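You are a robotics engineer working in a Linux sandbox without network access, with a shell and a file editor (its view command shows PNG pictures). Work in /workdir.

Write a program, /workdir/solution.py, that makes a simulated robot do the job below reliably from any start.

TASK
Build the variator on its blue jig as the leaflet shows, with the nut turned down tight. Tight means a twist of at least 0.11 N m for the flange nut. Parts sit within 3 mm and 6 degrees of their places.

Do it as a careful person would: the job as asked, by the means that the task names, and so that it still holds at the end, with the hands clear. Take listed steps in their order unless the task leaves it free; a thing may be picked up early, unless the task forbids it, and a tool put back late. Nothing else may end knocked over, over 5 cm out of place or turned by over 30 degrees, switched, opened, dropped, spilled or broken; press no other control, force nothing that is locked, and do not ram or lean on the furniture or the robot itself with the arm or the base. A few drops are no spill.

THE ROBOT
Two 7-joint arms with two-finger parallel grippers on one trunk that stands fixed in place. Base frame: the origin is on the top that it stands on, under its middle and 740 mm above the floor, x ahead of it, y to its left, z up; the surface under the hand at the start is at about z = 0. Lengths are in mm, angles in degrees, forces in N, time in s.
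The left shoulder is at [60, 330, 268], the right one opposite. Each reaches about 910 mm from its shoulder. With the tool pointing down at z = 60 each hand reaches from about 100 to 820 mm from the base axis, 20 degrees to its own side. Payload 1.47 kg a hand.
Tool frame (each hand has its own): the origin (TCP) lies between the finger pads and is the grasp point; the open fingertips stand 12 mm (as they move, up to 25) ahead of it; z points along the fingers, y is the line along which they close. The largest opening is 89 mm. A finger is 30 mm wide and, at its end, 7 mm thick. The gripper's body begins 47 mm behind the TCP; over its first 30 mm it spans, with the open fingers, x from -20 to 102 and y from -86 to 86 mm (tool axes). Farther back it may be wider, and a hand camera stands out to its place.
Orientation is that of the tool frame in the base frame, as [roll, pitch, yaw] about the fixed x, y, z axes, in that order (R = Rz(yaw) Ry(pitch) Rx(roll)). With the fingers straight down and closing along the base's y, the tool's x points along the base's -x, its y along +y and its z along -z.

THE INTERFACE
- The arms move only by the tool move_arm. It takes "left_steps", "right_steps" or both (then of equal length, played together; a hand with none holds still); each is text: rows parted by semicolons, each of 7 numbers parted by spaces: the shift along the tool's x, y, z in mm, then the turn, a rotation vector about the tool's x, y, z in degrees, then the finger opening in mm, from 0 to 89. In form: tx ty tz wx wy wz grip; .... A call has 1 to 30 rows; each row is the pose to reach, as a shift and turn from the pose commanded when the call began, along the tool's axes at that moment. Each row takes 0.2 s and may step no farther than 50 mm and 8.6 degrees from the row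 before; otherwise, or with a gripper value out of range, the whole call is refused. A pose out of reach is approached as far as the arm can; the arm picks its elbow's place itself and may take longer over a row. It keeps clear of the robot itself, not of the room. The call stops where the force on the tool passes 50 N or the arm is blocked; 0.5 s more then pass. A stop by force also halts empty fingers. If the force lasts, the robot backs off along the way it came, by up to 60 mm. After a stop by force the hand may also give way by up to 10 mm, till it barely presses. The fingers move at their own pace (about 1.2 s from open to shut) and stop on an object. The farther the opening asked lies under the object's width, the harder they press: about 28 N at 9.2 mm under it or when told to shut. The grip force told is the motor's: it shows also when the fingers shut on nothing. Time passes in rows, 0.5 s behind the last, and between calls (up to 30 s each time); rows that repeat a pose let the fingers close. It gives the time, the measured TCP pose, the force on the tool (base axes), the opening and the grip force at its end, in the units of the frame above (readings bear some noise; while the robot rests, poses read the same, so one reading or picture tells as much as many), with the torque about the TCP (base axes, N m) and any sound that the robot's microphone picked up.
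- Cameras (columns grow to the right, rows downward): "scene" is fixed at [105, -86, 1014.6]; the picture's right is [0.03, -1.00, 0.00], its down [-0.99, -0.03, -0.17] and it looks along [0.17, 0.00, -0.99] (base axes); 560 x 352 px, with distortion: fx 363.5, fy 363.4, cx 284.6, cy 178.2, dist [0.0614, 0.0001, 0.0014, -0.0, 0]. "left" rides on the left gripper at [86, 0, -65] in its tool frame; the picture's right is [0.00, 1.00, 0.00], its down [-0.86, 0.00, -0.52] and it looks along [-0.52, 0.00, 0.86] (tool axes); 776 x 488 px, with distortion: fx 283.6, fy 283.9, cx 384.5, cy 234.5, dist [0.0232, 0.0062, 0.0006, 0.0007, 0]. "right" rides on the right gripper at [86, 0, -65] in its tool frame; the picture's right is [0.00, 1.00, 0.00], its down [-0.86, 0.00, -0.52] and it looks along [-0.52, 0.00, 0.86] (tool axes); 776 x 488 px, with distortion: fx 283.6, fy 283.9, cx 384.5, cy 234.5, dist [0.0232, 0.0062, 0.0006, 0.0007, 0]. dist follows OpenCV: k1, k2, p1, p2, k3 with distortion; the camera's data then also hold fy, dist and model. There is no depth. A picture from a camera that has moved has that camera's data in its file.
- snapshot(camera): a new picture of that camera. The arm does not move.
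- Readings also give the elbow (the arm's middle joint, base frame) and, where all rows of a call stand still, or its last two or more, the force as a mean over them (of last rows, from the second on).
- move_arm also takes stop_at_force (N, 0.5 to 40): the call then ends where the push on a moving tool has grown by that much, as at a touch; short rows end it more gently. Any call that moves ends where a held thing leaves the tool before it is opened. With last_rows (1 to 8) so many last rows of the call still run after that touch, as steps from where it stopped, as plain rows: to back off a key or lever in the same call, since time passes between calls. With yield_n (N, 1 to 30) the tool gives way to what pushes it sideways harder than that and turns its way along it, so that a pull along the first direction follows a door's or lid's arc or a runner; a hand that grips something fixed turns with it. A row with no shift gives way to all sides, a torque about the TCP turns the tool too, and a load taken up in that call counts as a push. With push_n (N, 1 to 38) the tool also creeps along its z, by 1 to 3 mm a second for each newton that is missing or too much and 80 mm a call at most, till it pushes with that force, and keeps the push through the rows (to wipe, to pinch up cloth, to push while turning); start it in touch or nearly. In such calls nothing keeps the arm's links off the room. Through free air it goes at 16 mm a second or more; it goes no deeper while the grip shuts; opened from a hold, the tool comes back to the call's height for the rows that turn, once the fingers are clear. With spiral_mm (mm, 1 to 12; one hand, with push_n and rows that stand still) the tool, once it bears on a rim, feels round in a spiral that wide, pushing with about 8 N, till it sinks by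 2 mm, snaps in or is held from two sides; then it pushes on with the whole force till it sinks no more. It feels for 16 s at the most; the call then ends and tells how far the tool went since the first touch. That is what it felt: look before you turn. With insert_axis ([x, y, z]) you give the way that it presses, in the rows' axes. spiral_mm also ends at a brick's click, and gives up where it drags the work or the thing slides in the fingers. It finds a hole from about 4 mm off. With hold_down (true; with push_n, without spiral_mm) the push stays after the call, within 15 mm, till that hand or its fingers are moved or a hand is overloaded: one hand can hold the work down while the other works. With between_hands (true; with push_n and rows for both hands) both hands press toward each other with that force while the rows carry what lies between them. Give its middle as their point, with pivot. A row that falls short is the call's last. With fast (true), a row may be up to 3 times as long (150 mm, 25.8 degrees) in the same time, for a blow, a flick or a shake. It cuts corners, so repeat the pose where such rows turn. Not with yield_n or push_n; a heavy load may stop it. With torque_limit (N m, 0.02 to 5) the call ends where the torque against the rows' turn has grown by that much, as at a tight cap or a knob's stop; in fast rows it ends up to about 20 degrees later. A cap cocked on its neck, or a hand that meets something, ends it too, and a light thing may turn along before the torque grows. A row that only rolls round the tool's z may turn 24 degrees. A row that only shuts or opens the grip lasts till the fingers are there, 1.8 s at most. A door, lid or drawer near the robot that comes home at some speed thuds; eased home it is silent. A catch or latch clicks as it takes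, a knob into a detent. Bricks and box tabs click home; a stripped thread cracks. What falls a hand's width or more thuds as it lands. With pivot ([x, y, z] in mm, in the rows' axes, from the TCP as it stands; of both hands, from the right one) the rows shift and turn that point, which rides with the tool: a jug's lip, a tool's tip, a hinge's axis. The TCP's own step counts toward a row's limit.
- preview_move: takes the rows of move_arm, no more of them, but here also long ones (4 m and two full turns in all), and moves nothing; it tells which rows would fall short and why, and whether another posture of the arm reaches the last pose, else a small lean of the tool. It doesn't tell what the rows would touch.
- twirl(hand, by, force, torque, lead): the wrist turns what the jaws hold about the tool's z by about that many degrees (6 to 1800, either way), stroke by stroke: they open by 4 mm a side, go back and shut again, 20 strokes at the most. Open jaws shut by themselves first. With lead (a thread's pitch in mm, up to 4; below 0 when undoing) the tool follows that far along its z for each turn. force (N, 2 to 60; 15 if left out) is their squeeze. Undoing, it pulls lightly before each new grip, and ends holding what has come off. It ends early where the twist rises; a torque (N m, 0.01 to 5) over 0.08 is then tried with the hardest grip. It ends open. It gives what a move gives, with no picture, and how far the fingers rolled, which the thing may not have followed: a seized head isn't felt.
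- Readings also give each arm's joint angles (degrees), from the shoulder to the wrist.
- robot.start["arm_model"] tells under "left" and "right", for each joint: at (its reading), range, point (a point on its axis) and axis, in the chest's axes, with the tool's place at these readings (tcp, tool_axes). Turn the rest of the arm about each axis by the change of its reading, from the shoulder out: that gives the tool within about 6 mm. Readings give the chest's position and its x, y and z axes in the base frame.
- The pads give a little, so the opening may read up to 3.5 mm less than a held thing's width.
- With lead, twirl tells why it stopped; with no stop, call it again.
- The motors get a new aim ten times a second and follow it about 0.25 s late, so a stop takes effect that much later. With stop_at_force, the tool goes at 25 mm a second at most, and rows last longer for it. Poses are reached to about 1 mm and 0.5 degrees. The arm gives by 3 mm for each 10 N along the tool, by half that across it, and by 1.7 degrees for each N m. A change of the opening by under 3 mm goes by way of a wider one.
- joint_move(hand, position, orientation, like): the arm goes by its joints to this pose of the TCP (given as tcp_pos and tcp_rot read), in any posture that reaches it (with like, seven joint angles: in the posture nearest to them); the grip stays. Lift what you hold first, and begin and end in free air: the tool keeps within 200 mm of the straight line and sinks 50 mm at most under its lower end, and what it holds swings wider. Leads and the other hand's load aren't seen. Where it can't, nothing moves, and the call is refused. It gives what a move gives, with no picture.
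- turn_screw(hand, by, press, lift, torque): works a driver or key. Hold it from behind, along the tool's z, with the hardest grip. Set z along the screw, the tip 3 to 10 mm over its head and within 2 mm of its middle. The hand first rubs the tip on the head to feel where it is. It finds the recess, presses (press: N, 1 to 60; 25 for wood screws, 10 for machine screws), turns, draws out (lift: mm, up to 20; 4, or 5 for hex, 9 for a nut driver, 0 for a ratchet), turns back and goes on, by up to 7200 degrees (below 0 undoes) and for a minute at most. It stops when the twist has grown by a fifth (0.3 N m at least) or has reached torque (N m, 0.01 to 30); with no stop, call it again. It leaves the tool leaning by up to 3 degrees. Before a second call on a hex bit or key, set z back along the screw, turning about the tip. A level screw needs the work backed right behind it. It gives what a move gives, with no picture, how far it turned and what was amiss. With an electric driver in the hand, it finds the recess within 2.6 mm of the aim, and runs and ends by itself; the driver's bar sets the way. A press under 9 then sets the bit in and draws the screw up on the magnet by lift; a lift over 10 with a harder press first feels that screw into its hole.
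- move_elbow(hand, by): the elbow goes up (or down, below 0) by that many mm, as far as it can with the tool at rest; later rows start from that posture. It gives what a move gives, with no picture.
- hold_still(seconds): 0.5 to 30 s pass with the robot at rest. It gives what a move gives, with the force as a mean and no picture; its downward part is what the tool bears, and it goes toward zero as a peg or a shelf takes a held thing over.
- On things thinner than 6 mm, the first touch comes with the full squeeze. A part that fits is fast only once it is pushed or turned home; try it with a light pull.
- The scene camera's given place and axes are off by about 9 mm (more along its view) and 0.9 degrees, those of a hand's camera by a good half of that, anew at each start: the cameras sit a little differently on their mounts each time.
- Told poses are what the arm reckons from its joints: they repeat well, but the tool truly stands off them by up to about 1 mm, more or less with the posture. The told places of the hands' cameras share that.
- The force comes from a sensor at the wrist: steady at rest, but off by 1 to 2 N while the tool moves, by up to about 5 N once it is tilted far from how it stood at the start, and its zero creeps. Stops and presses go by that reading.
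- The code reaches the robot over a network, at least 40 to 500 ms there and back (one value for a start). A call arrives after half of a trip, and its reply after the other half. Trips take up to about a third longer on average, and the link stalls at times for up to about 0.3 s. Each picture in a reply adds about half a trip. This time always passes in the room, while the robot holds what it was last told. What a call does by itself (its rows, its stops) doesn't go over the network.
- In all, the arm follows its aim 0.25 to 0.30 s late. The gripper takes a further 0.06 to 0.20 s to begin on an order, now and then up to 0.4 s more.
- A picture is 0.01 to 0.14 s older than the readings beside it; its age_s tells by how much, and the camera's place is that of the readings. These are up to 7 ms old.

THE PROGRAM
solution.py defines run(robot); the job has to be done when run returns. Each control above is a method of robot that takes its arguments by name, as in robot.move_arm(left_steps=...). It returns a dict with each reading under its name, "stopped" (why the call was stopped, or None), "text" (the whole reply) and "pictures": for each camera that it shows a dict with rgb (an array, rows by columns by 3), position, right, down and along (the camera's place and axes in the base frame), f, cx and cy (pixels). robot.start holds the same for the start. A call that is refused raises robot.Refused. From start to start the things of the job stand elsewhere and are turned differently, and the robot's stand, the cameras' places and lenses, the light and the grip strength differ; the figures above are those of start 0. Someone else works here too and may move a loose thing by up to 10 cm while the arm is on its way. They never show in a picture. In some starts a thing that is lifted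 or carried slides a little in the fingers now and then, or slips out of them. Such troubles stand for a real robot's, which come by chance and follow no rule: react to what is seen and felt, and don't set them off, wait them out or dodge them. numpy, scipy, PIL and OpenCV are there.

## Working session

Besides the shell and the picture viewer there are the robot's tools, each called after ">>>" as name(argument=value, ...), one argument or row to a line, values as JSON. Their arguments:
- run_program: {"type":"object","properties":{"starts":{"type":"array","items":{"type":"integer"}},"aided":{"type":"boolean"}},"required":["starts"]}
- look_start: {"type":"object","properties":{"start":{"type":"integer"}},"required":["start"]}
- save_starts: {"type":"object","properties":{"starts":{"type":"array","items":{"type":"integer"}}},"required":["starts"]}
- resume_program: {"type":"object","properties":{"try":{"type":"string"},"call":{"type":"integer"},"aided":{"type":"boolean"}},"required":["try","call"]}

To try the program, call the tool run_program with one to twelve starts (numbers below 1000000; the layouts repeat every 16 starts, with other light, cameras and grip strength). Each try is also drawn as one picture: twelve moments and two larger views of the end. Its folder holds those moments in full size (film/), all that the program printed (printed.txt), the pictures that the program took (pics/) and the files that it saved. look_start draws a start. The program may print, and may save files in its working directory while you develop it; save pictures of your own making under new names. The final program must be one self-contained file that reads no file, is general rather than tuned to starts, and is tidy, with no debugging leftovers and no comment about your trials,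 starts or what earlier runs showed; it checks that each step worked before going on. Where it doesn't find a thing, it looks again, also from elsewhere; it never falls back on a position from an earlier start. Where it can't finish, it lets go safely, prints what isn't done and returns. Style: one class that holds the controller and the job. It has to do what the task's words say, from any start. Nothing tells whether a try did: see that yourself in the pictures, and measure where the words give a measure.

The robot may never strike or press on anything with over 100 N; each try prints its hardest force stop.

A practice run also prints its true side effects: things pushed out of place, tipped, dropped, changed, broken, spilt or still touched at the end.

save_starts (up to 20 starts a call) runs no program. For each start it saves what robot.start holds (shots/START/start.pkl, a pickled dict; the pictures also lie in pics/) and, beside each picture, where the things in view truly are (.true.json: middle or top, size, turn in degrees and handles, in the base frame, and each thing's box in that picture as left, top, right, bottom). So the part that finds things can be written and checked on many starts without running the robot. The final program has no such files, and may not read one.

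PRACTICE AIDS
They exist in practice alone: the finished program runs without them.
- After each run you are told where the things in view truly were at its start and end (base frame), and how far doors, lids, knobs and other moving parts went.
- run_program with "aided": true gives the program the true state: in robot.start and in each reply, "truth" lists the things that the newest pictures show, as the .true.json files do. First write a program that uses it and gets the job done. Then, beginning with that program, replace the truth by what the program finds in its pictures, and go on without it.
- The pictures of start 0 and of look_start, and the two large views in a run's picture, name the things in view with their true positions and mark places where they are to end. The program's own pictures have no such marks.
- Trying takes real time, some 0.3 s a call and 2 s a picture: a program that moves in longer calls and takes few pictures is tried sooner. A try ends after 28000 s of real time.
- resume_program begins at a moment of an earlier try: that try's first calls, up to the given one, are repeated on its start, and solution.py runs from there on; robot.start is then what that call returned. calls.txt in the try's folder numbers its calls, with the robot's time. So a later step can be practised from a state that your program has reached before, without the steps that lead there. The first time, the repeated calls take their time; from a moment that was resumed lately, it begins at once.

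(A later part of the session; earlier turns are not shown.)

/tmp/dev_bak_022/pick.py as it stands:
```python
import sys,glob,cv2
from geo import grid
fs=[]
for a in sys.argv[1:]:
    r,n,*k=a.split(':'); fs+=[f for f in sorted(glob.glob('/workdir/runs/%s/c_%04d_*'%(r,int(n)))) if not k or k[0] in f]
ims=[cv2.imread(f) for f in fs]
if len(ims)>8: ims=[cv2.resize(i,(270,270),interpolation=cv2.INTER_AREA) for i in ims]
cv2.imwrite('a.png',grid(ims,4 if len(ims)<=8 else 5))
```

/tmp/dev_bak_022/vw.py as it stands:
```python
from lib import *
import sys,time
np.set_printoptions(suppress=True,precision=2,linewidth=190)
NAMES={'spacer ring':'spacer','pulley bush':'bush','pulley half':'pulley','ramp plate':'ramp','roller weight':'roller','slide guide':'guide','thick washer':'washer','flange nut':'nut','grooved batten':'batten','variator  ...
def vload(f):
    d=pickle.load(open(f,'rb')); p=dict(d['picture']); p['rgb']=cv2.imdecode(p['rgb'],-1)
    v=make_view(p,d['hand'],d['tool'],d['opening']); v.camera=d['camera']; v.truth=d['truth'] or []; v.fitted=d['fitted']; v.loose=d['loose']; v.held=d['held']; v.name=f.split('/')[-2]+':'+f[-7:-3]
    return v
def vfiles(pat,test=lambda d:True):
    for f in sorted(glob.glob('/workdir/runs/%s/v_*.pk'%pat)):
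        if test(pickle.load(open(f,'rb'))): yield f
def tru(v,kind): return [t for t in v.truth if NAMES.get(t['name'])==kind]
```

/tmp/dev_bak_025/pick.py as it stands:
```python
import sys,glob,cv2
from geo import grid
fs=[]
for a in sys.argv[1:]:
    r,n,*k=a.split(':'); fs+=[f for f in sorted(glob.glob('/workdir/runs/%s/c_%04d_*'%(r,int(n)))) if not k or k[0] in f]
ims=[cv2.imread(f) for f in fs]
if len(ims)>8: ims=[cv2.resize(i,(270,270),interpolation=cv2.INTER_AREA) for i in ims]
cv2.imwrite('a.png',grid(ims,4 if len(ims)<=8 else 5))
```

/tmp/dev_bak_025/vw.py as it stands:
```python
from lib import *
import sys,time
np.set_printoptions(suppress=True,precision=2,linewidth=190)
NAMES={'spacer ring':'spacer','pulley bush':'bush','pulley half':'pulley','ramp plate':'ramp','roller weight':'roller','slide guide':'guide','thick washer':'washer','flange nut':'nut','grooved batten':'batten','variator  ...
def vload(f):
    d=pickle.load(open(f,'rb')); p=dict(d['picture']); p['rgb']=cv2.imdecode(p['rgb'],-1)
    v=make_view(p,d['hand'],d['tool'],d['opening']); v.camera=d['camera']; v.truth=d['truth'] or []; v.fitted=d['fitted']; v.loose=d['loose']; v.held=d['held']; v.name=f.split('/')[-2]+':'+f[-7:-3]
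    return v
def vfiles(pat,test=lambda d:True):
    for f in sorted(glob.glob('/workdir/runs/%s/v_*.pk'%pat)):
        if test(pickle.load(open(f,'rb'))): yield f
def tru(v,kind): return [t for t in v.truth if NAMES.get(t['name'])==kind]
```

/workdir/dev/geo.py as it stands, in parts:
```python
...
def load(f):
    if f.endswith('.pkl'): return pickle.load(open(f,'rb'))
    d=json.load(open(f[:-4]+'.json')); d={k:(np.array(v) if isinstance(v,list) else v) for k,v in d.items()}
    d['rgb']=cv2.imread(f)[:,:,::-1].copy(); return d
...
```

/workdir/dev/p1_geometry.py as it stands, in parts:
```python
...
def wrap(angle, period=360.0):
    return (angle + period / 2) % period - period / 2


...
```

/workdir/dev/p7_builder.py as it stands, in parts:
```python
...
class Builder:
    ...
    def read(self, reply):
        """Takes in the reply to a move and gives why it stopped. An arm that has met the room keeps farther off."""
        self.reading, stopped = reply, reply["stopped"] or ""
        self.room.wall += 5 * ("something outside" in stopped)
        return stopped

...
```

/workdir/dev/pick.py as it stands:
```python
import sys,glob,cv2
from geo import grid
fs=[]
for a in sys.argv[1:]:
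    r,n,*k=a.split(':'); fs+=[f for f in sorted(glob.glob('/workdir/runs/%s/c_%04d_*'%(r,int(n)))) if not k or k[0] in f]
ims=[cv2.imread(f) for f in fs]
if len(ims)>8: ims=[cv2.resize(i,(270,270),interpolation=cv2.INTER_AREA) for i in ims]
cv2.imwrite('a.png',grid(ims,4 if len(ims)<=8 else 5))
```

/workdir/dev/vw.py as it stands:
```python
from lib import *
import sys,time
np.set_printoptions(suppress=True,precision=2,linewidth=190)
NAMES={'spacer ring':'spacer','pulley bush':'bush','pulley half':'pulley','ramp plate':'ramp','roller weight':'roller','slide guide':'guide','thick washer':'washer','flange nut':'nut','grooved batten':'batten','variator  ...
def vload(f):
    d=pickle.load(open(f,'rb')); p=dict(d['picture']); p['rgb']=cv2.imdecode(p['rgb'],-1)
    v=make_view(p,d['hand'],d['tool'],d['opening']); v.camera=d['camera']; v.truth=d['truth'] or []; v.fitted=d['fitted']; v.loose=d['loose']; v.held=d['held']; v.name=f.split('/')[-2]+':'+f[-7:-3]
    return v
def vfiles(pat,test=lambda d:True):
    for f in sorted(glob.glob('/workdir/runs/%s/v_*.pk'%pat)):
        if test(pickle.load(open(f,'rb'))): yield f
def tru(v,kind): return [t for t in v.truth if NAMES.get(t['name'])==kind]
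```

>>> run_program(
  starts=[63,64,65,66,67,69,70,71],
  aided=true,
)

```text
start 63: the program ran to its end; ended at 982 s after 488 calls; force stops 0; side effects: none; picture: runs/034_start63/film.png
truly, at the start (base frame, mm): spacer ring middle [87.0, -122.0, 3.0], turned -35.0 degrees; pulley bush middle [373.0, -172.0, 20.0], turned -20.0 degrees; pulley half middle [291.0, 199.0, 17.0], turned -13.0 degrees; ramp plate middle [432.0, 50.0, 11.0], turned 149.0 degrees; roller weight middle [329.0, -370.0, 9.0], turned -8.0 degrees; roller weight middle [429.0, -86.0, 9.0], turned -136.0 degrees; roller weight middle [227.0, -406.0, 9.0], turned 93.0 degrees; roller weight middle [456.0, -49.0, 9.0], turned 95.0 degrees; roller weight middle [400.0, -323.0, 9.0], turned -160.0 degrees; roller weight middle [307.0, -226.0, 7.0], turned 17.0 degrees; slide guide middle [153.0, -21.0, 9.0], turned -90.0 degrees; slide guide middle [469.0, -151.0, 9.0], turned -125.0 degrees; slide guide middle [115.0, -40.0, 9.0], turned -140.0 degrees; thick washer middle [94.0, -199.0, 2.0], turned 1.0 degrees; flange nut middle [439.0, -380.0, 7.0], turned 64.0 degrees; variator leaflet middle [624.0, -103.0, 133.0], turned -86.0 degrees
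truly, at the end (base frame, mm): pulley half middle [300.0, -45.0, 38.0], turned 30.0 degrees; ramp plate middle [300.0, -45.0, 54.0], turned 150.0 degrees; slide guide middle [319.0, -77.0, 49.0], turned -60.0 degrees; slide guide middle [319.0, -12.0, 49.0], turned 60.0 degrees; slide guide middle [263.0, -45.0, 49.0], turned -178.0 degrees; thick washer middle [300.0, -45.0, 67.0], turned -45.0 degrees; flange nut middle [300.0, -45.0, 75.0], turned 59.0 degrees; short spark plug middle [420.0, 395.0, 45.0], turned -90.0 degrees; sleeve nut middle [350.0, 428.0, 18.0], turned -39.0 degrees; sleeve nut middle [310.0, 428.0, 18.0], turned -56.0 degrees; plug cap middle [320.0, 355.0, 18.0], turned -90.0 degrees; sleeve nut middle [270.0, 428.0, 18.0], turned -73.0 degrees; reed valve middle [420.0, 475.0, 31.0], turned -90.0 degrees; head washer middle [350.0, 474.0, 15.0], turned -90.0 degrees; head washer middle [310.0, 474.0, 15.0], turned -90.0 degrees; inlet stub middle [250.0, 355.0, 15.0], turned -90.0 degrees
405 686s NOT SEATED guide
The variator is built and its nut is tight.
fitted 15 t 981.7 calls 488 MB 297

start 64: the program ran to its end; ended at 787 s after 423 calls; force stops 0; side effects: none; picture: runs/034_start64/film.png
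truly, at the start (base frame, mm): spacer ring middle [501.0, -219.0, 3.0], turned -85.0 degrees; pulley bush middle [158.0, -43.0, 20.0], turned 163.0 degrees; pulley half middle [321.0, 7.0, 17.0], turned 178.0 degrees; ramp plate middle [396.0, 153.0, 11.0], turned 160.0 degrees; roller weight middle [235.0, -252.0, 9.0], turned 58.0 degrees; roller weight middle [236.0, -14.0, 9.0], turned 68.0 degrees; roller weight middle [202.0, -73.0, 9.0], turned -58.0 degrees; roller weight middle [469.0, -47.0, 9.0], turned -96.0 degrees; roller weight middle [450.0, -108.0, 9.0], turned -166.0 degrees; roller weight middle [305.0, -236.0, 9.0], turned -65.0 degrees; slide guide middle [360.0, -447.0, 9.0], turned -143.0 degrees; slide guide middle [423.0, -216.0, 9.0], turned 149.0 degrees; slide guide middle [154.0, -113.0, 9.0], turned 63.0 degrees; thick washer middle [393.0, -153.0, 2.0], turned 68.0 degrees; flange nut middle [424.0, 25.0, 7.0], turned -86.0 degrees; variator leaflet middle [640.0, -179.0, 133.0], turned -91.0 degrees
truly, at the end (base frame, mm): pulley half middle [300.0, -145.0, 38.0], turned 149.0 degrees; ramp plate middle [300.0, -145.0, 54.0], turned 149.0 degrees; slide guide middle [263.0, -143.0, 49.0], turned 178.0 degrees; slide guide middle [320.0, -112.0, 49.0], turned 59.0 degrees; slide guide middle [319.0, -177.0, 49.0], turned -61.0 degrees; thick washer middle [301.0, -145.0, 67.0], turned 71.0 degrees; flange nut middle [300.0, -145.0, 75.0], turned -119.0 degrees; reed valve middle [420.0, 375.0, 31.0], turned -90.0 degrees; sleeve nut middle [310.0, 328.0, 18.0], turned -56.0 degrees; sleeve nut middle [350.0, 328.0, 18.0], turned -39.0 degrees; short spark plug middle [420.0, 295.0, 45.0], turned -90.0 degrees; sleeve nut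 middle [270.0, 328.0, 18.0], turned -73.0 degrees; head washer middle [230.0, 374.0, 15.0], turned -90.0 degrees; nut board middle [290.0, 350.0, 7.0], turned -90.0 degrees; sleeve nut middle [230.0, 328.0, 18.0], turned -90.0 degrees; plug holder middle [420.0, 336.0, 17.0], turned -90.0 degrees
217 334s SEEK roller 1
226 350s SEEK roller 3 [386.36 -235.27 9.00] [0.53 -0.85 0.00] 0.67 [386.36 -235.26 9.00] [0.53 -0.85 0.00] 0.67
The variator is built and its nut is tight.
fitted 15 t 786.5 calls 423 MB 297

start 65: the program ran to its end; ended at 1090 s after 659 calls; force stops 0; side effects: none; picture: runs/034_start65/film.png
truly, at the start (base frame, mm): pulley bush middle [383.0, -44.0, 20.0], turned 125.0 degrees; pulley half middle [444.0, -141.0, 17.0], turned -161.0 degrees; ramp plate middle [355.0, 173.0, 11.0], turned 81.0 degrees; roller weight middle [436.0, -493.0, 9.0], turned 13.0 degrees; roller weight middle [406.0, -266.0, 9.0], turned 134.0 degrees; roller weight middle [462.0, -428.0, 7.0], turned -120.0 degrees; roller weight middle [295.0, -241.0, 9.0], turned 97.0 degrees; roller weight middle [397.0, 47.0, 9.0], turned 178.0 degrees; slide guide middle [396.0, -324.0, 9.0], turned -90.0 degrees; thick washer middle [186.0, 32.0, 2.0], turned 110.0 degrees; variator leaflet middle [639.0, -145.0, 133.0], turned -90.0 degrees; grooved batten middle [337.0, -410.0, 7.0], turned -88.0 degrees; short spark plug middle [420.0, 295.0, 45.0], turned -90.0 degrees; plug cap middle [320.0, 255.0, 18.0], turned -90.0 degrees; plug holder middle [420.0, 336.0, 17.0], turned -90.0 degrees
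truly, at the end (base frame, mm): pulley half middle [300.0, -145.0, 39.0], turned 142.0 degrees; ramp plate middle [300.0, -144.0, 54.0], turned 23.0 degrees; slide guide middle [323.0, -116.0, 49.0], turned 53.0 degrees; slide guide middle [263.0, -140.0, 49.0], turned 172.0 degrees; slide guide middle [314.0, -179.0, 49.0], turned -68.0 degrees; thick washer middle [300.0, -145.0, 67.0], turned 125.0 degrees; flange nut middle [311.0, -5.0, 11.0], turned -90.0 degrees; reed valve middle [420.0, 375.0, 31.0], turned -90.0 degrees; head washer middle [350.0, 374.0, 15.0], turned -90.0 degrees; head washer middle [310.0, 374.0, 15.0], turned -90.0 degrees; sleeve nut middle [350.0, 328.0, 18.0], turned -39.0 degrees; sleeve nut middle [310.0, 328.0, 18.0], turned -56.0 degrees; head washer middle [270.0, 374.0, 15.0], turned -90.0 degrees; short spark plug middle [420.0, 295.0, 45.0], turned -90.0 degrees; sleeve nut middle [270.0, 328.0, 18.0], turned -73.0 degrees; head washer middle [230.0, 374.0, 15.0], turned -90.0 degrees
362 576s LOST ramp [321.80 -33.50 135.40] 32.00
364 578s SEEK ramp 0
369 584s SEEK ramp 2 [324.17 -32.10 10.50] [0.00 0.00 1.00] 0.72 [324.17 -32.11 10.50] [0.00 0.00 1.00] 0.72
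442 698s REFUSED right [19 -80 40 176 32 90 -47] [141.35 -229.23 122.72]
547 852s LOST nut [535.50 32.20 277.40] 10.40
549 855s SEEK nut 0
555 864s SEEK nut 2 [499.87 32.56 11.00] [0.51 -0.83 -0.24] 0.50
578 910s SEEK nut 10 [499.86 32.54 11.00] [0.51 -0.83 -0.24] 0.50
602 964s SEEK nut 0
607 970s SEEK nut 2
631 1023s SEEK nut 10
656 1078s SEEK nut 8
Stopped: no nut is found. Not done: nut.
fitted 14 t 1090.4 calls 658 MB 297

start 66: the program ran to its end; ended at 858 s after 431 calls; force stops 0; side effects: none; picture: runs/034_start66/film.png
truly, at the start (base frame, mm): spacer ring middle [163.0, 148.0, 3.0], turned 108.0 degrees; pulley bush middle [411.0, -85.0, 20.0], turned -126.0 degrees; pulley half middle [278.0, 126.0, 17.0], turned -92.0 degrees; ramp plate middle [320.0, 258.0, 11.0], turned -140.0 degrees; roller weight middle [339.0, 4.0, 17.0], turned -27.0 degrees; roller weight middle [470.0, -220.0, 9.0], turned -55.0 degrees; roller weight middle [333.0, -198.0, 9.0], turned -3.0 degrees; roller weight middle [322.0, -371.0, 9.0], turned 65.0 degrees; roller weight middle [261.0, -161.0, 9.0], turned -10.0 degrees; roller weight middle [488.0, -305.0, 9.0], turned 36.0 degrees; slide guide middle [482.0, -94.0, 9.0], turned 138.0 degrees; slide guide middle [369.0, -227.0, 9.0], turned 22.0 degrees; slide guide middle [380.0, 39.0, 9.0], turned -163.0 degrees; thick washer middle [415.0, -202.0, 2.0], turned -92.0 degrees; flange nut middle [175.0, -146.0, 7.0], turned 1.0 degrees; short spark plug middle [420.0, 395.0, 45.0], turned -90.0 degrees
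truly, at the end (base frame, mm): pulley half middle [300.0, -45.0, 38.0], turned -88.0 degrees; ramp plate middle [301.0, -45.0, 54.0], turned -87.0 degrees; slide guide middle [263.0, -46.0, 49.0], turned -177.0 degrees; slide guide middle [318.0, -12.0, 49.0], turned 62.0 degrees; slide guide middle [321.0, -77.0, 49.0], turned -58.0 degrees; thick washer middle [300.0, -44.0, 67.0], turned -120.0 degrees; flange nut middle [300.0, -45.0, 75.0], turned -12.0 degrees; short spark plug middle [420.0, 395.0, 45.0], turned -90.0 degrees; sleeve nut middle [350.0, 428.0, 18.0], turned -39.0 degrees; sleeve nut middle [310.0, 428.0, 18.0], turned -56.0 degrees; plug cap middle [320.0, 355.0, 18.0], turned -90.0 degrees; reed valve middle [420.0, 475.0, 31.0], turned -90.0 degrees; head washer middle [350.0, 474.0, 15.0], turned -90.0 degrees; inlet stub middle [250.0, 355.0, 15.0], turned -90.0 degrees; plug holder middle [420.0, 436.0, 17.0], turned -90.0 degrees; nut board middle [290.0, 450.0, 7.0], turned -90.0 degrees
The variator is built and its nut is tight.
fitted 15 t 857.9 calls 431 MB 297

start 67: the program ran to its end; ended at 905 s after 466 calls; force stops 0; side effects: none; picture: runs/034_start67/film.png
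truly, at the start (base frame, mm): spacer ring middle [265.0, 183.0, 3.0], turned -95.0 degrees; pulley bush middle [342.0, 60.0, 20.0], turned 143.0 degrees; pulley half middle [138.0, -33.0, 17.0], turned 64.0 degrees; ramp plate middle [225.0, 272.0, 11.0], turned -12.0 degrees; roller weight middle [223.0, -131.0, 9.0], turned -8.0 degrees; roller weight middle [473.0, 20.0, 9.0], turned 25.0 degrees; roller weight middle [329.0, -39.0, 17.0], turned 2.0 degrees; roller weight middle [389.0, -185.0, 9.0], turned 40.0 degrees; roller weight middle [188.0, -190.0, 9.0], turned 173.0 degrees; slide guide middle [467.0, -218.0, 9.0], turned -117.0 degrees; slide guide middle [356.0, -343.0, 9.0], turned -93.0 degrees; slide guide middle [443.0, -68.0, 9.0], turned -159.0 degrees; thick washer middle [387.0, -121.0, 2.0], turned -33.0 degrees; flange nut middle [445.0, -29.0, 7.0], turned 91.0 degrees; grooved batten middle [340.0, -280.0, 7.0], turned -90.0 degrees; variator leaflet middle [609.0, 2.0, 133.0], turned -88.0 degrees
truly, at the end (base frame, mm): pulley bush middle [300.0, -45.0, 42.0], turned 158.0 degrees; pulley half middle [300.0, -45.0, 38.0], turned 150.0 degrees; ramp plate middle [300.0, -45.0, 54.0], turned 150.0 degrees; slide guide middle [319.0, -77.0, 49.0], turned -62.0 degrees; slide guide middle [319.0, -13.0, 49.0], turned 62.0 degrees; slide guide middle [263.0, -45.0, 49.0], turned -179.0 degrees; thick washer middle [300.0, -45.0, 67.0], turned -19.0 degrees; flange nut middle [300.0, -45.0, 75.0], turned -2.0 degrees; short spark plug middle [420.0, 395.0, 45.0], turned -90.0 degrees; sleeve nut middle [310.0, 428.0, 18.0], turned -56.0 degrees; sleeve nut middle [350.0, 428.0, 18.0], turned -39.0 degrees; plug cap middle [320.0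, 355.0, 18.0], turned -90.0 degrees; sleeve nut middle [270.0, 428.0, 18.0], turned -73.0 degrees; reed valve middle [420.0, 475.0, 31.0], turned -90.0 degrees; inlet stub middle [250.0, 355.0, 15.0], turned -90.0 degrees; sleeve nut middle [230.0, 428.0, 18.0], turned -90.0 degrees
281 460s SEEK ramp 1 [168.07 286.71 10.50] [0.00 0.00 1.00] 0.83 [168.07 286.71 10.50] [0.00 0.00 1.00] 0.83
The variator is built and its nut is tight.
fitted 15 t 905.3 calls 466 MB 297

start 69: the program ran to its end; ended at 990 s after 481 calls; force stops 0; side effects: none; picture: runs/034_start69/film.png
truly, at the start (base frame, mm): spacer ring middle [282.0, 24.0, 3.0], turned -137.0 degrees; pulley bush middle [399.0, -204.0, 20.0], turned -51.0 degrees; pulley half middle [115.0, 109.0, 17.0], turned 173.0 degrees; ramp plate middle [460.0, 42.0, 11.0], turned 20.0 degrees; roller weight middle [471.0, -431.0, 9.0], turned -108.0 degrees; roller weight middle [244.0, -213.0, 9.0], turned -5.0 degrees; roller weight middle [385.0, -403.0, 9.0], turned 158.0 degrees; roller weight middle [370.0, -16.0, 9.0], turned 70.0 degrees; roller weight middle [217.0, -248.0, 9.0], turned 28.0 degrees; roller weight middle [421.0, -301.0, 9.0], turned 47.0 degrees; slide guide middle [215.0, -136.0, 9.0], turned 71.0 degrees; slide guide middle [498.0, -216.0, 9.0], turned -33.0 degrees; slide guide middle [446.0, -242.0, 9.0], turned 97.0 degrees; thick washer middle [133.0, -143.0, 2.0], turned 120.0 degrees; flange nut middle [503.0, -43.0, 7.0], turned -6.0 degrees; grooved batten middle [243.0, -430.0, 7.0], turned -64.0 degrees
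truly, at the end (base frame, mm): pulley half middle [300.0, -145.0, 38.0], turned 149.0 degrees; ramp plate middle [300.0, -144.0, 54.0], turned 29.0 degrees; slide guide middle [263.0, -144.0, 49.0], turned -176.0 degrees; slide guide middle [319.0, -177.0, 49.0], turned -61.0 degrees; slide guide middle [319.0, -113.0, 49.0], turned 59.0 degrees; thick washer middle [300.0, -145.0, 67.0], turned 173.0 degrees; flange nut middle [300.0, -145.0, 75.0], turned -2.0 degrees; reed valve middle [420.0, 375.0, 31.0], turned -90.0 degrees; head washer middle [310.0, 374.0, 15.0], turned -90.0 degrees; head washer middle [350.0, 374.0, 15.0], turned -90.0 degrees; sleeve nut middle [310.0, 328.0, 18.0], turned -56.0 degrees; sleeve nut middle [350.0, 328.0, 18.0], turned -39.0 degrees; head washer middle [270.0, 374.0, 15.0], turned -90.0 degrees; short spark plug middle [420.0, 295.0, 45.0], turned -90.0 degrees; sleeve nut middle [270.0, 328.0, 18.0], turned -73.0 degrees; head washer middle [230.0, 374.0, 15.0], turned -90.0 degrees
378 681s JAM guide
401 712s JAM guide
The variator is built and its nut is tight.
fitted 15 t 989.5 calls 481 MB 297

start 70: the program ran to its end; ended at 1182 s after 542 calls; force stops 0; side effects: none; picture: runs/034_start70/film.png
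truly, at the start (base frame, mm): spacer ring middle [117.0, -44.0, 3.0], turned 131.0 degrees; pulley bush middle [348.0, -159.0, 20.0], turned 130.0 degrees; pulley half middle [86.0, 188.0, 17.0], turned -128.0 degrees; ramp plate middle [409.0, 94.0, 11.0], turned -111.0 degrees; roller weight middle [297.0, 27.0, 9.0], turned -29.0 degrees; roller weight middle [394.0, -139.0, 9.0], turned 100.0 degrees; roller weight middle [117.0, -155.0, 9.0], turned 51.0 degrees; roller weight middle [385.0, -231.0, 9.0], turned -54.0 degrees; roller weight middle [212.0, 24.0, 9.0], turned -21.0 degrees; roller weight middle [230.0, -151.0, 17.0], turned -140.0 degrees; slide guide middle [303.0, -234.0, 9.0], turned 45.0 degrees; slide guide middle [324.0, -267.0, 9.0], turned -80.0 degrees; slide guide middle [300.0, -182.0, 9.0], turned -75.0 degrees; thick washer middle [105.0, 14.0, 2.0], turned 6.0 degrees; flange nut middle [149.0, -252.0, 7.0], turned 29.0 degrees; variator leaflet middle [594.0, -89.0, 133.0], turned -90.0 degrees
truly, at the end (base frame, mm): pulley half middle [250.0, -95.0, 38.0], turned -88.0 degrees; ramp plate middle [251.0, -95.0, 54.0], turned -88.0 degrees; slide guide middle [268.0, -62.0, 49.0], turned 63.0 degrees; slide guide middle [213.0, -97.0, 49.0], turned -177.0 degrees; slide guide middle [270.0, -127.0, 49.0], turned -58.0 degrees; thick washer middle [251.0, -95.0, 67.0], turned 33.0 degrees; flange nut middle [250.0, -95.0, 75.0], turned 4.0 degrees; short spark plug middle [370.0, 345.0, 45.0], turned -90.0 degrees; reed valve middle [370.0, 425.0, 31.0], turned -90.0 degrees; sleeve nut middle [300.0, 378.0, 18.0], turned -39.0 degrees; head washer middle [300.0, 424.0, 15.0], turned -90.0 degrees; sleeve nut middle [260.0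, 378.0, 18.0], turned -56.0 degrees; plug holder middle [370.0, 386.0, 17.0], turned -90.0 degrees; head washer middle [260.0, 424.0, 15.0], turned -90.0 degrees; plug cap middle [270.0, 305.0, 18.0], turned -90.0 degrees; sleeve nut middle [220.0, 378.0, 18.0], turned -73.0 degrees
166 342s LOST roller [293.90 29.20 134.00] 1.10
168 345s SEEK roller 0
173 353s SEEK roller 2 [296.68 28.30 9.00] [0.53 0.85 0.00] 0.69 [296.67 28.30 9.00] [0.53 0.85 0.00] 0.69
407 775s JM right [26 -30 -5 162 -3 49 38] [26 -30 -4 161 -3 49 38] stopped (right hand): the held thing left the tool; the commanded pose is now the measured o
407 775s LOST guide [322.90 -226.00 134.20] 0.00
409 778s SEEK guide 0
410 780s REFUSED right [-14 -78 40 175 48 69 -35] [279.90 -243.02 154.96]
415 790s SEEK guide 2 [485.82 -131.08 9.00] [0.00 0.00 1.00] 0.34 [487.48 -129.19 6.00] [0.73 0.68 0.00] 0.60
The variator is built and its nut is tight.
fitted 15 t 1181.7 calls 541 MB 297

start 71: the program ran to its end; ended at 909 s after 488 calls; force stops 0; side effects: none; picture: runs/034_start71/film.png
truly, at the start (base frame, mm): spacer ring middle [118.0, 58.0, 3.0], turned 12.0 degrees; pulley bush middle [330.0, -35.0, 20.0], turned 178.0 degrees; pulley half middle [282.0, 204.0, 17.0], turned -152.0 degrees; ramp plate middle [426.0, 63.0, 11.0], turned 4.0 degrees; roller weight middle [430.0, -70.0, 9.0], turned 138.0 degrees; roller weight middle [289.0, -388.0, 9.0], turned -118.0 degrees; roller weight middle [278.0, -28.0, 17.0], turned -81.0 degrees; roller weight middle [296.0, -100.0, 9.0], turned -109.0 degrees; roller weight middle [189.0, -299.0, 9.0], turned -7.0 degrees; roller weight middle [103.0, -156.0, 9.0], turned 59.0 degrees; slide guide middle [367.0, -85.0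, 9.0], turned 174.0 degrees; slide guide middle [219.0, -179.0, 9.0], turned -49.0 degrees; thick washer middle [414.0, -327.0, 2.0], turned -56.0 degrees; flange nut middle [10.0, -176.0, 7.0], turned -153.0 degrees; grooved batten middle [290.0, -230.0, 7.0], turned -90.0 degrees; variator leaflet middle [589.0, 5.0, 133.0], turned -90.0 degrees
truly, at the end (base frame, mm): pulley half middle [250.0, 5.0, 38.0], turned -74.0 degrees; ramp plate middle [250.0, 6.0, 54.0], turned 46.0 degrees; slide guide middle [276.0, -20.0, 49.0], turned -44.0 degrees; slide guide middle [259.0, 41.0, 49.0], turned 76.0 degrees; slide guide middle [215.0, -4.0, 49.0], turned -167.0 degrees; thick washer middle [250.0, 6.0, 67.0], turned -44.0 degrees; flange nut middle [250.0, 5.0, 75.0], turned -74.0 degrees; short spark plug middle [370.0, 445.0, 45.0], turned -90.0 degrees; plug cap middle [270.0, 405.0, 18.0], turned -90.0 degrees; sleeve nut middle [300.0, 478.0, 18.0], turned -39.0 degrees; reed valve middle [370.0, 525.0, 31.0], turned -90.0 degrees; sleeve nut middle [260.0, 478.0, 18.0], turned -56.0 degrees; plug holder middle [370.0, 486.0, 17.0], turned -90.0 degrees; head washer middle [300.0, 524.0, 15.0], turned -90.0 degrees; sleeve nut middle [220.0, 478.0, 18.0], turned -73.0 degrees; inlet stub middle [200.0, 405.0, 15.0], turned -90.0 degrees
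The variator is built and its nut is tight.
fitted 15 t 908.6 calls 488 MB 297
```

```bash
cd /workdir/runs; awk '$1>=536 && $1<=603' 034_start65/log.txt | grep -v " jm \(left\|right\) .*None$" | cut -c1-140 | awk '!($3=="mv" && $1>548 && $1<580)' ; awk '$1>=540 && $1<=547 && $3~/jm|JM/' 034_start65/log.txt | cut -c1-90; echo; grep -h "notch\|short guide\|JAM\|seated guide" 034_start69/log.txt | cut -c1-80 | tr '\n' ';'; echo; grep -h "notch\|short guide\|JAM\|seated guide" 034_start63/log.txt | cut -c1-80| tr '\n' ';'
```

```text
547 852s LOST nut [535.50 32.20 277.40] 10.40
548 853s mv right [535.59 31.12 276.81] [-0.19 0.48 0.29] [-0.60 -0.40 -0.30] 27.20 
549 855s SEEK nut 0
555 864s SEEK nut 2 [499.87 32.56 11.00] [0.51 -0.83 -0.24] 0.50
578 910s SEEK nut 10 [499.86 32.54 11.00] [0.51 -0.83 -0.24] 0.50
578 910s PLAN nut table_goals left 64.02 [497.17 36.92 29.68] -58.50 -0.00
583 931s sight nut [500.97 34.15 11.00] 31.25 0.53
584 934s mv left [498.30 38.54 120.50] [0.10 0.36 -0.20] [-0.20 -0.40 -0.30] 32.50 
585 937s mv left [498.30 38.54 77.57] [0.20 -0.24 -0.17] [-0.30 -0.50 -0.50] 32.50 
586 937s sight nut [501.03 34.17 10.76] 31.11 0.56
587 938s mv left [498.37 38.57 77.33] [0.23 -0.37 0.47] [-0.60 -0.40 -0.10] 32.50 
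588 941s mv left [498.37 38.57 29.44] [-0.07 -0.07 0.26] [-0.30 -0.40 -0.20] 32.50 
589 942s mv left [498.37 38.57 29.44] [-0.07 -0.07 0.46] [-0.30 -0.40 0.10] 23.60 
590 943s mv left [498.37 38.57 49.44] [-0.17 -0.37 0.16] [-0.70 -0.40 -0.60] 23.60 
591 945s mv left [498.37 38.57 124.79] [-0.17 -0.07 0.41] [-0.30 -0.50 -0.40] 23.60 
597 954s mv left [322.86 -5.50 124.51] [0.94 0.40 -0.11] [-0.50 -0.30 -0.50] 23.60 
598 958s mv left [322.86 -5.50 41.51] [-0.06 0.20 0.09] [-0.40 -0.30 -0.40] 23.60 
599 960s mv left [322.86 -5.50 29.60] [0.34 0.20 -0.00] [-0.40 -0.30 0.40] 23.60 stopped in row 1 (left hand): the force on the tool changed
600 961s mv left [322.86 -5.50 29.60] [0.34 0.20 -0.10] [-0.20 -0.50 -0.20] 31.60 
601 962s mv left [322.86 -5.50 49.60] [0.14 0.20 -0.40] [-0.30 -0.20 -0.20] 31.60 
602 964s mv left [322.86 -5.50 122.72] [-0.56 -0.10 -0.62] [-0.50 -0.20 -0.10] 31.60 
602 964s SEEK nut 0
603 965s mv left [322.86 -5.50 122.72] [-0.36 -0.20 -0.72] [-0.30 -0.30 -0.10] 69.50 
540 843s jm right [77 18 -57 98 15 74 118] [75 18 -54 98 14 74 118] None
541 844s jm right [83 19 -58 94 16 72 118] [81 18 -55 94 14 72 119] None
542 845s jm right [89 20 -59 90 17 70 118] [87 19 -57 90 15 70 119] None
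543 846s jm right [95 21 -61 87 17 68 119] [93 20 -58 87 16 67 120] None
544 848s jm right [101 22 -62 83 18 65 119] [100 21 -60 83 17 65 120] None
545 849s jm right [102 24 -66 89 18 61 110] [101 23 -63 89 16 61 112] None
546 850s jm right [103 26 -70 95 18 57 102] [101 25 -67 95 16 57 103] None
547 852s jm right [103 28 -74 101 18 52 93] [103 27 -73 101 17 52 94] None

295 532s notch [-0.64 1.15 20.91];297 538s short guide 0 0 -0.16;299 540s short guide 0 0 -0.36;304 546s seated guide [321.63 -113.67 48.91] 0.77 55.45 0.54;320 573s notch [0.77 -1.48 22.63];322 578s short guide 0 0 -0.04;324 581s short guide 0 0 -0.24;329 586s seated guide [315.36 -180.74 48.61] 1.44 -72.45 0.38;364 661s notch [0.78 -3.61 22.82];366 666s short guide 0 0 4.40;368 669s short guide 0 0.60 4.10;370 672s short guide 0 -0.60 4.10;372 674s short guide -0.70 0 4.20;374 676s short guide 0.70 0 4.30;376 679s short guide 0 1.20 3.90;378 681s short guide 0 -1.20 4.10;378 681s JAM guide;383 687s notch [1.03 -3.09 22.56];385 692s short guide 0 0 3.52;387 694s short guide 0 0.60 -0.48;389 697s short guide 0 0 7.92;391 700s short guide 0 0.60 8.02;393 702s short guide 0 -0.60 7.32;395 704s short guide -0.70 0 7.92;397 707s short guide 0.70 0 7.72;399 709s short guide 0 1.20 8.62;401 712s short guide 0 -1.20 7.62;401 712s JAM guide;406 717s notch [0.28 -3.54 22.21];408 723s short guide 0 0 3.14;410 725s short guide 0 0.60 -0.86;412 728s short guide 0 0 7.54;414 730s short guide 0 0.60 7.84;416 732s short guide 0 -0.60 7.74;418 735s short guide -0.70 0 7.64;420 738s short guide 0.70 0 7.34;422 740s short guide 0 1.20 7.14;424 743s short guide 0 -1.20 -0.36;429 748s seated guide [264.30 -148.12 48.73] 1.57 -174.88 0.30;
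330 570s notch [0.10 -0.45 21.64];332 575s short guide 0 0 -0.05;334 577s short guide 0 0 -1.25;339 582s seated guide [318.31 -76.82 48.89] 1.06 -61.21 0.54;356 614s notch [0.39 1.16 22.37];358 619s short guide 0 0 0.31;360 621s short guide 0 0 7.11;362 624s short guide 0 0.60 6.21;364 626s short guide 0 -0.60 6.91;366 629s short guide -0.70 0 5.61;368 631s short guide 0.70 0 -0.59;373 637s seated guide [317.87 -11.24 48.77] 0.73 60.58 0.58;390 666s notch [-0.00 0.47 22.05];392 671s short guide 0 0 -0.03;394 673s short guide 0 0 6.37;396 676s short guide 0 0.60 6.27;398 678s short guide 0 -0.60 7.27;400 680s short guide -0.70 0 -0.23;405 686s seated guide [262.94 -40.88 48.27] 0.58 -176.88 0.38;410 695s seated guide [263.04 -44.74 49.09] 0.80 -178.32 0.42;
```

```bash
cd /workdir/dev && cat > t49.py <<'E'
from vw import *
import re
rows=[]
for run in sorted(glob.glob('/workdir/runs/03[34]_*')+glob.glob('/workdir/runs/027_*')):
    L=open(run+'/log.txt').read().split('\n'); cp=0
    for i,l in enumerate(L):
        if 'checkpoint' in l: cp=int(l.split()[-1])
        if ' notch ' in l:
            n=int(l.split()[0]); d=pickle.load(open(run+'/v_%04d.pk'%n,'rb')); T={NAMES.get(t['name']):t for t in d['truth']}
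            bp=float(L[i-2].split()[-2]); br=float(L[i-1].split()[-2]); a=float(re.findall(r'\[([^\]]*)\]',l)[0].split()[1])
            ep=wrap(bp-T['pulley']['yaw']-30,60); er=wrap(br-T['ramp']['yaw']-30,60)
            nshort=0
            for m in L[i+1:]:
                if ' short ' in m: nshort+=1
                if ' seated ' in m or 'JAM' in m: break
            rows.append((cp-10,ep,er,a,nshort,wrap(T['ramp']['yaw']-T['pulley']['yaw'],60)))
            if abs(ep)>2 or abs(er)>2 or nshort>2: print(run[-11:],n,'g%d pulley err %.1f ramp err %.1f aside %.1f tries %d true diff %.0f'%rows[-1],L[i-2].split()[-1],L[i-1].split()[-1])
R=np.array(rows)
for g in range(3): r=R[R[:,0]==g]; print(g,len(r),'pulley',r[:,1].mean().round(2),r[:,1].std().round(2),'ramp',r[:,2].mean().round(2),r[:,2].std().round(2),'true diff',r[:,5].std().round(2))
E
python t49.py; python pick.py 034_start65:583 034_start65:586 034_start69:364 034_start69:329 034_start69:429
```

```text
027_start33 491 g2 pulley err 0.2 ramp err 0.1 aside -0.9 tries 3 true diff -1 0.82 0.75
027_start37 317 g1 pulley err 0.5 ramp err -0.0 aside -0.1 tries 3 true diff 1 0.87 0.82
027_start44 307 g0 pulley err 0.8 ramp err -0.4 aside -0.8 tries 4 true diff 0 0.84 0.84
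027_start48 335 g1 pulley err -0.1 ramp err -0.2 aside 0.7 tries 3 true diff 1 0.83 0.79
027_start50 321 g0 pulley err -0.5 ramp err 0.4 aside 1.1 tries 4 true diff 0 0.86 0.80
027_start50 351 g1 pulley err -0.5 ramp err -0.2 aside 0.2 tries 8 true diff 0 0.91 0.80
027_start51 393 g1 pulley err 1.1 ramp err -0.5 aside -1.1 tries 4 true diff 0 0.86 0.72
027_start56 324 g1 pulley err -0.6 ramp err 0.1 aside 1.1 tries 8 true diff 1 0.85 0.76
027_start56 360 g2 pulley err -0.5 ramp err -0.0 aside 0.4 tries 4 true diff 0 0.83 0.73
033_start52 343 g1 pulley err 1.4 ramp err 0.8 aside -0.3 tries 3 true diff 0 0.90 0.75
033_start58 349 g0 pulley err -0.7 ramp err -0.0 aside 0.4 tries 4 true diff 0 0.91 0.88
033_start61 346 g1 pulley err 0.2 ramp err 0.2 aside -0.6 tries 3 true diff -1 0.91 0.82
034_start63 356 g1 pulley err -0.0 ramp err -0.3 aside 1.2 tries 6 true diff 2 0.85 0.78
034_start63 390 g2 pulley err -0.5 ramp err -0.7 aside 0.5 tries 5 true diff 0 0.83 0.68
034_start65 404 g0 pulley err 0.1 ramp err 0.7 aside 0.7 tries 3 true diff 0 0.87 0.74
034_start69 364 g2 pulley err 5.5 ramp err -0.6 aside -3.6 tries 7 true diff 0 0.75 0.66
034_start69 383 g2 pulley err 4.6 ramp err -0.8 aside -3.1 tries 9 true diff 0 0.77 0.64
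034_start69 406 g2 pulley err 5.1 ramp err -0.6 aside -3.5 tries 9 true diff 0 0.77 0.67
034_start70 357 g0 pulley err -0.5 ramp err 0.1 aside 0.6 tries 4 true diff 0 0.86 0.85
034_start71 341 g1 pulley err 0.4 ramp err 0.3 aside -0.3 tries 3 true diff 0 0.86 0.79
034_start71 369 g2 pulley err -0.3 ramp err -0.4 aside 1.0 tries 3 true diff 1 0.89 0.77
0 23 pulley 0.26 0.6 ramp 0.14 0.35 true diff 0.41
1 23 pulley -0.08 0.71 ramp 0.03 0.35 true diff 0.91
2 24 pulley 0.63 1.78 ramp -0.17 0.36 true diff 0.5
```

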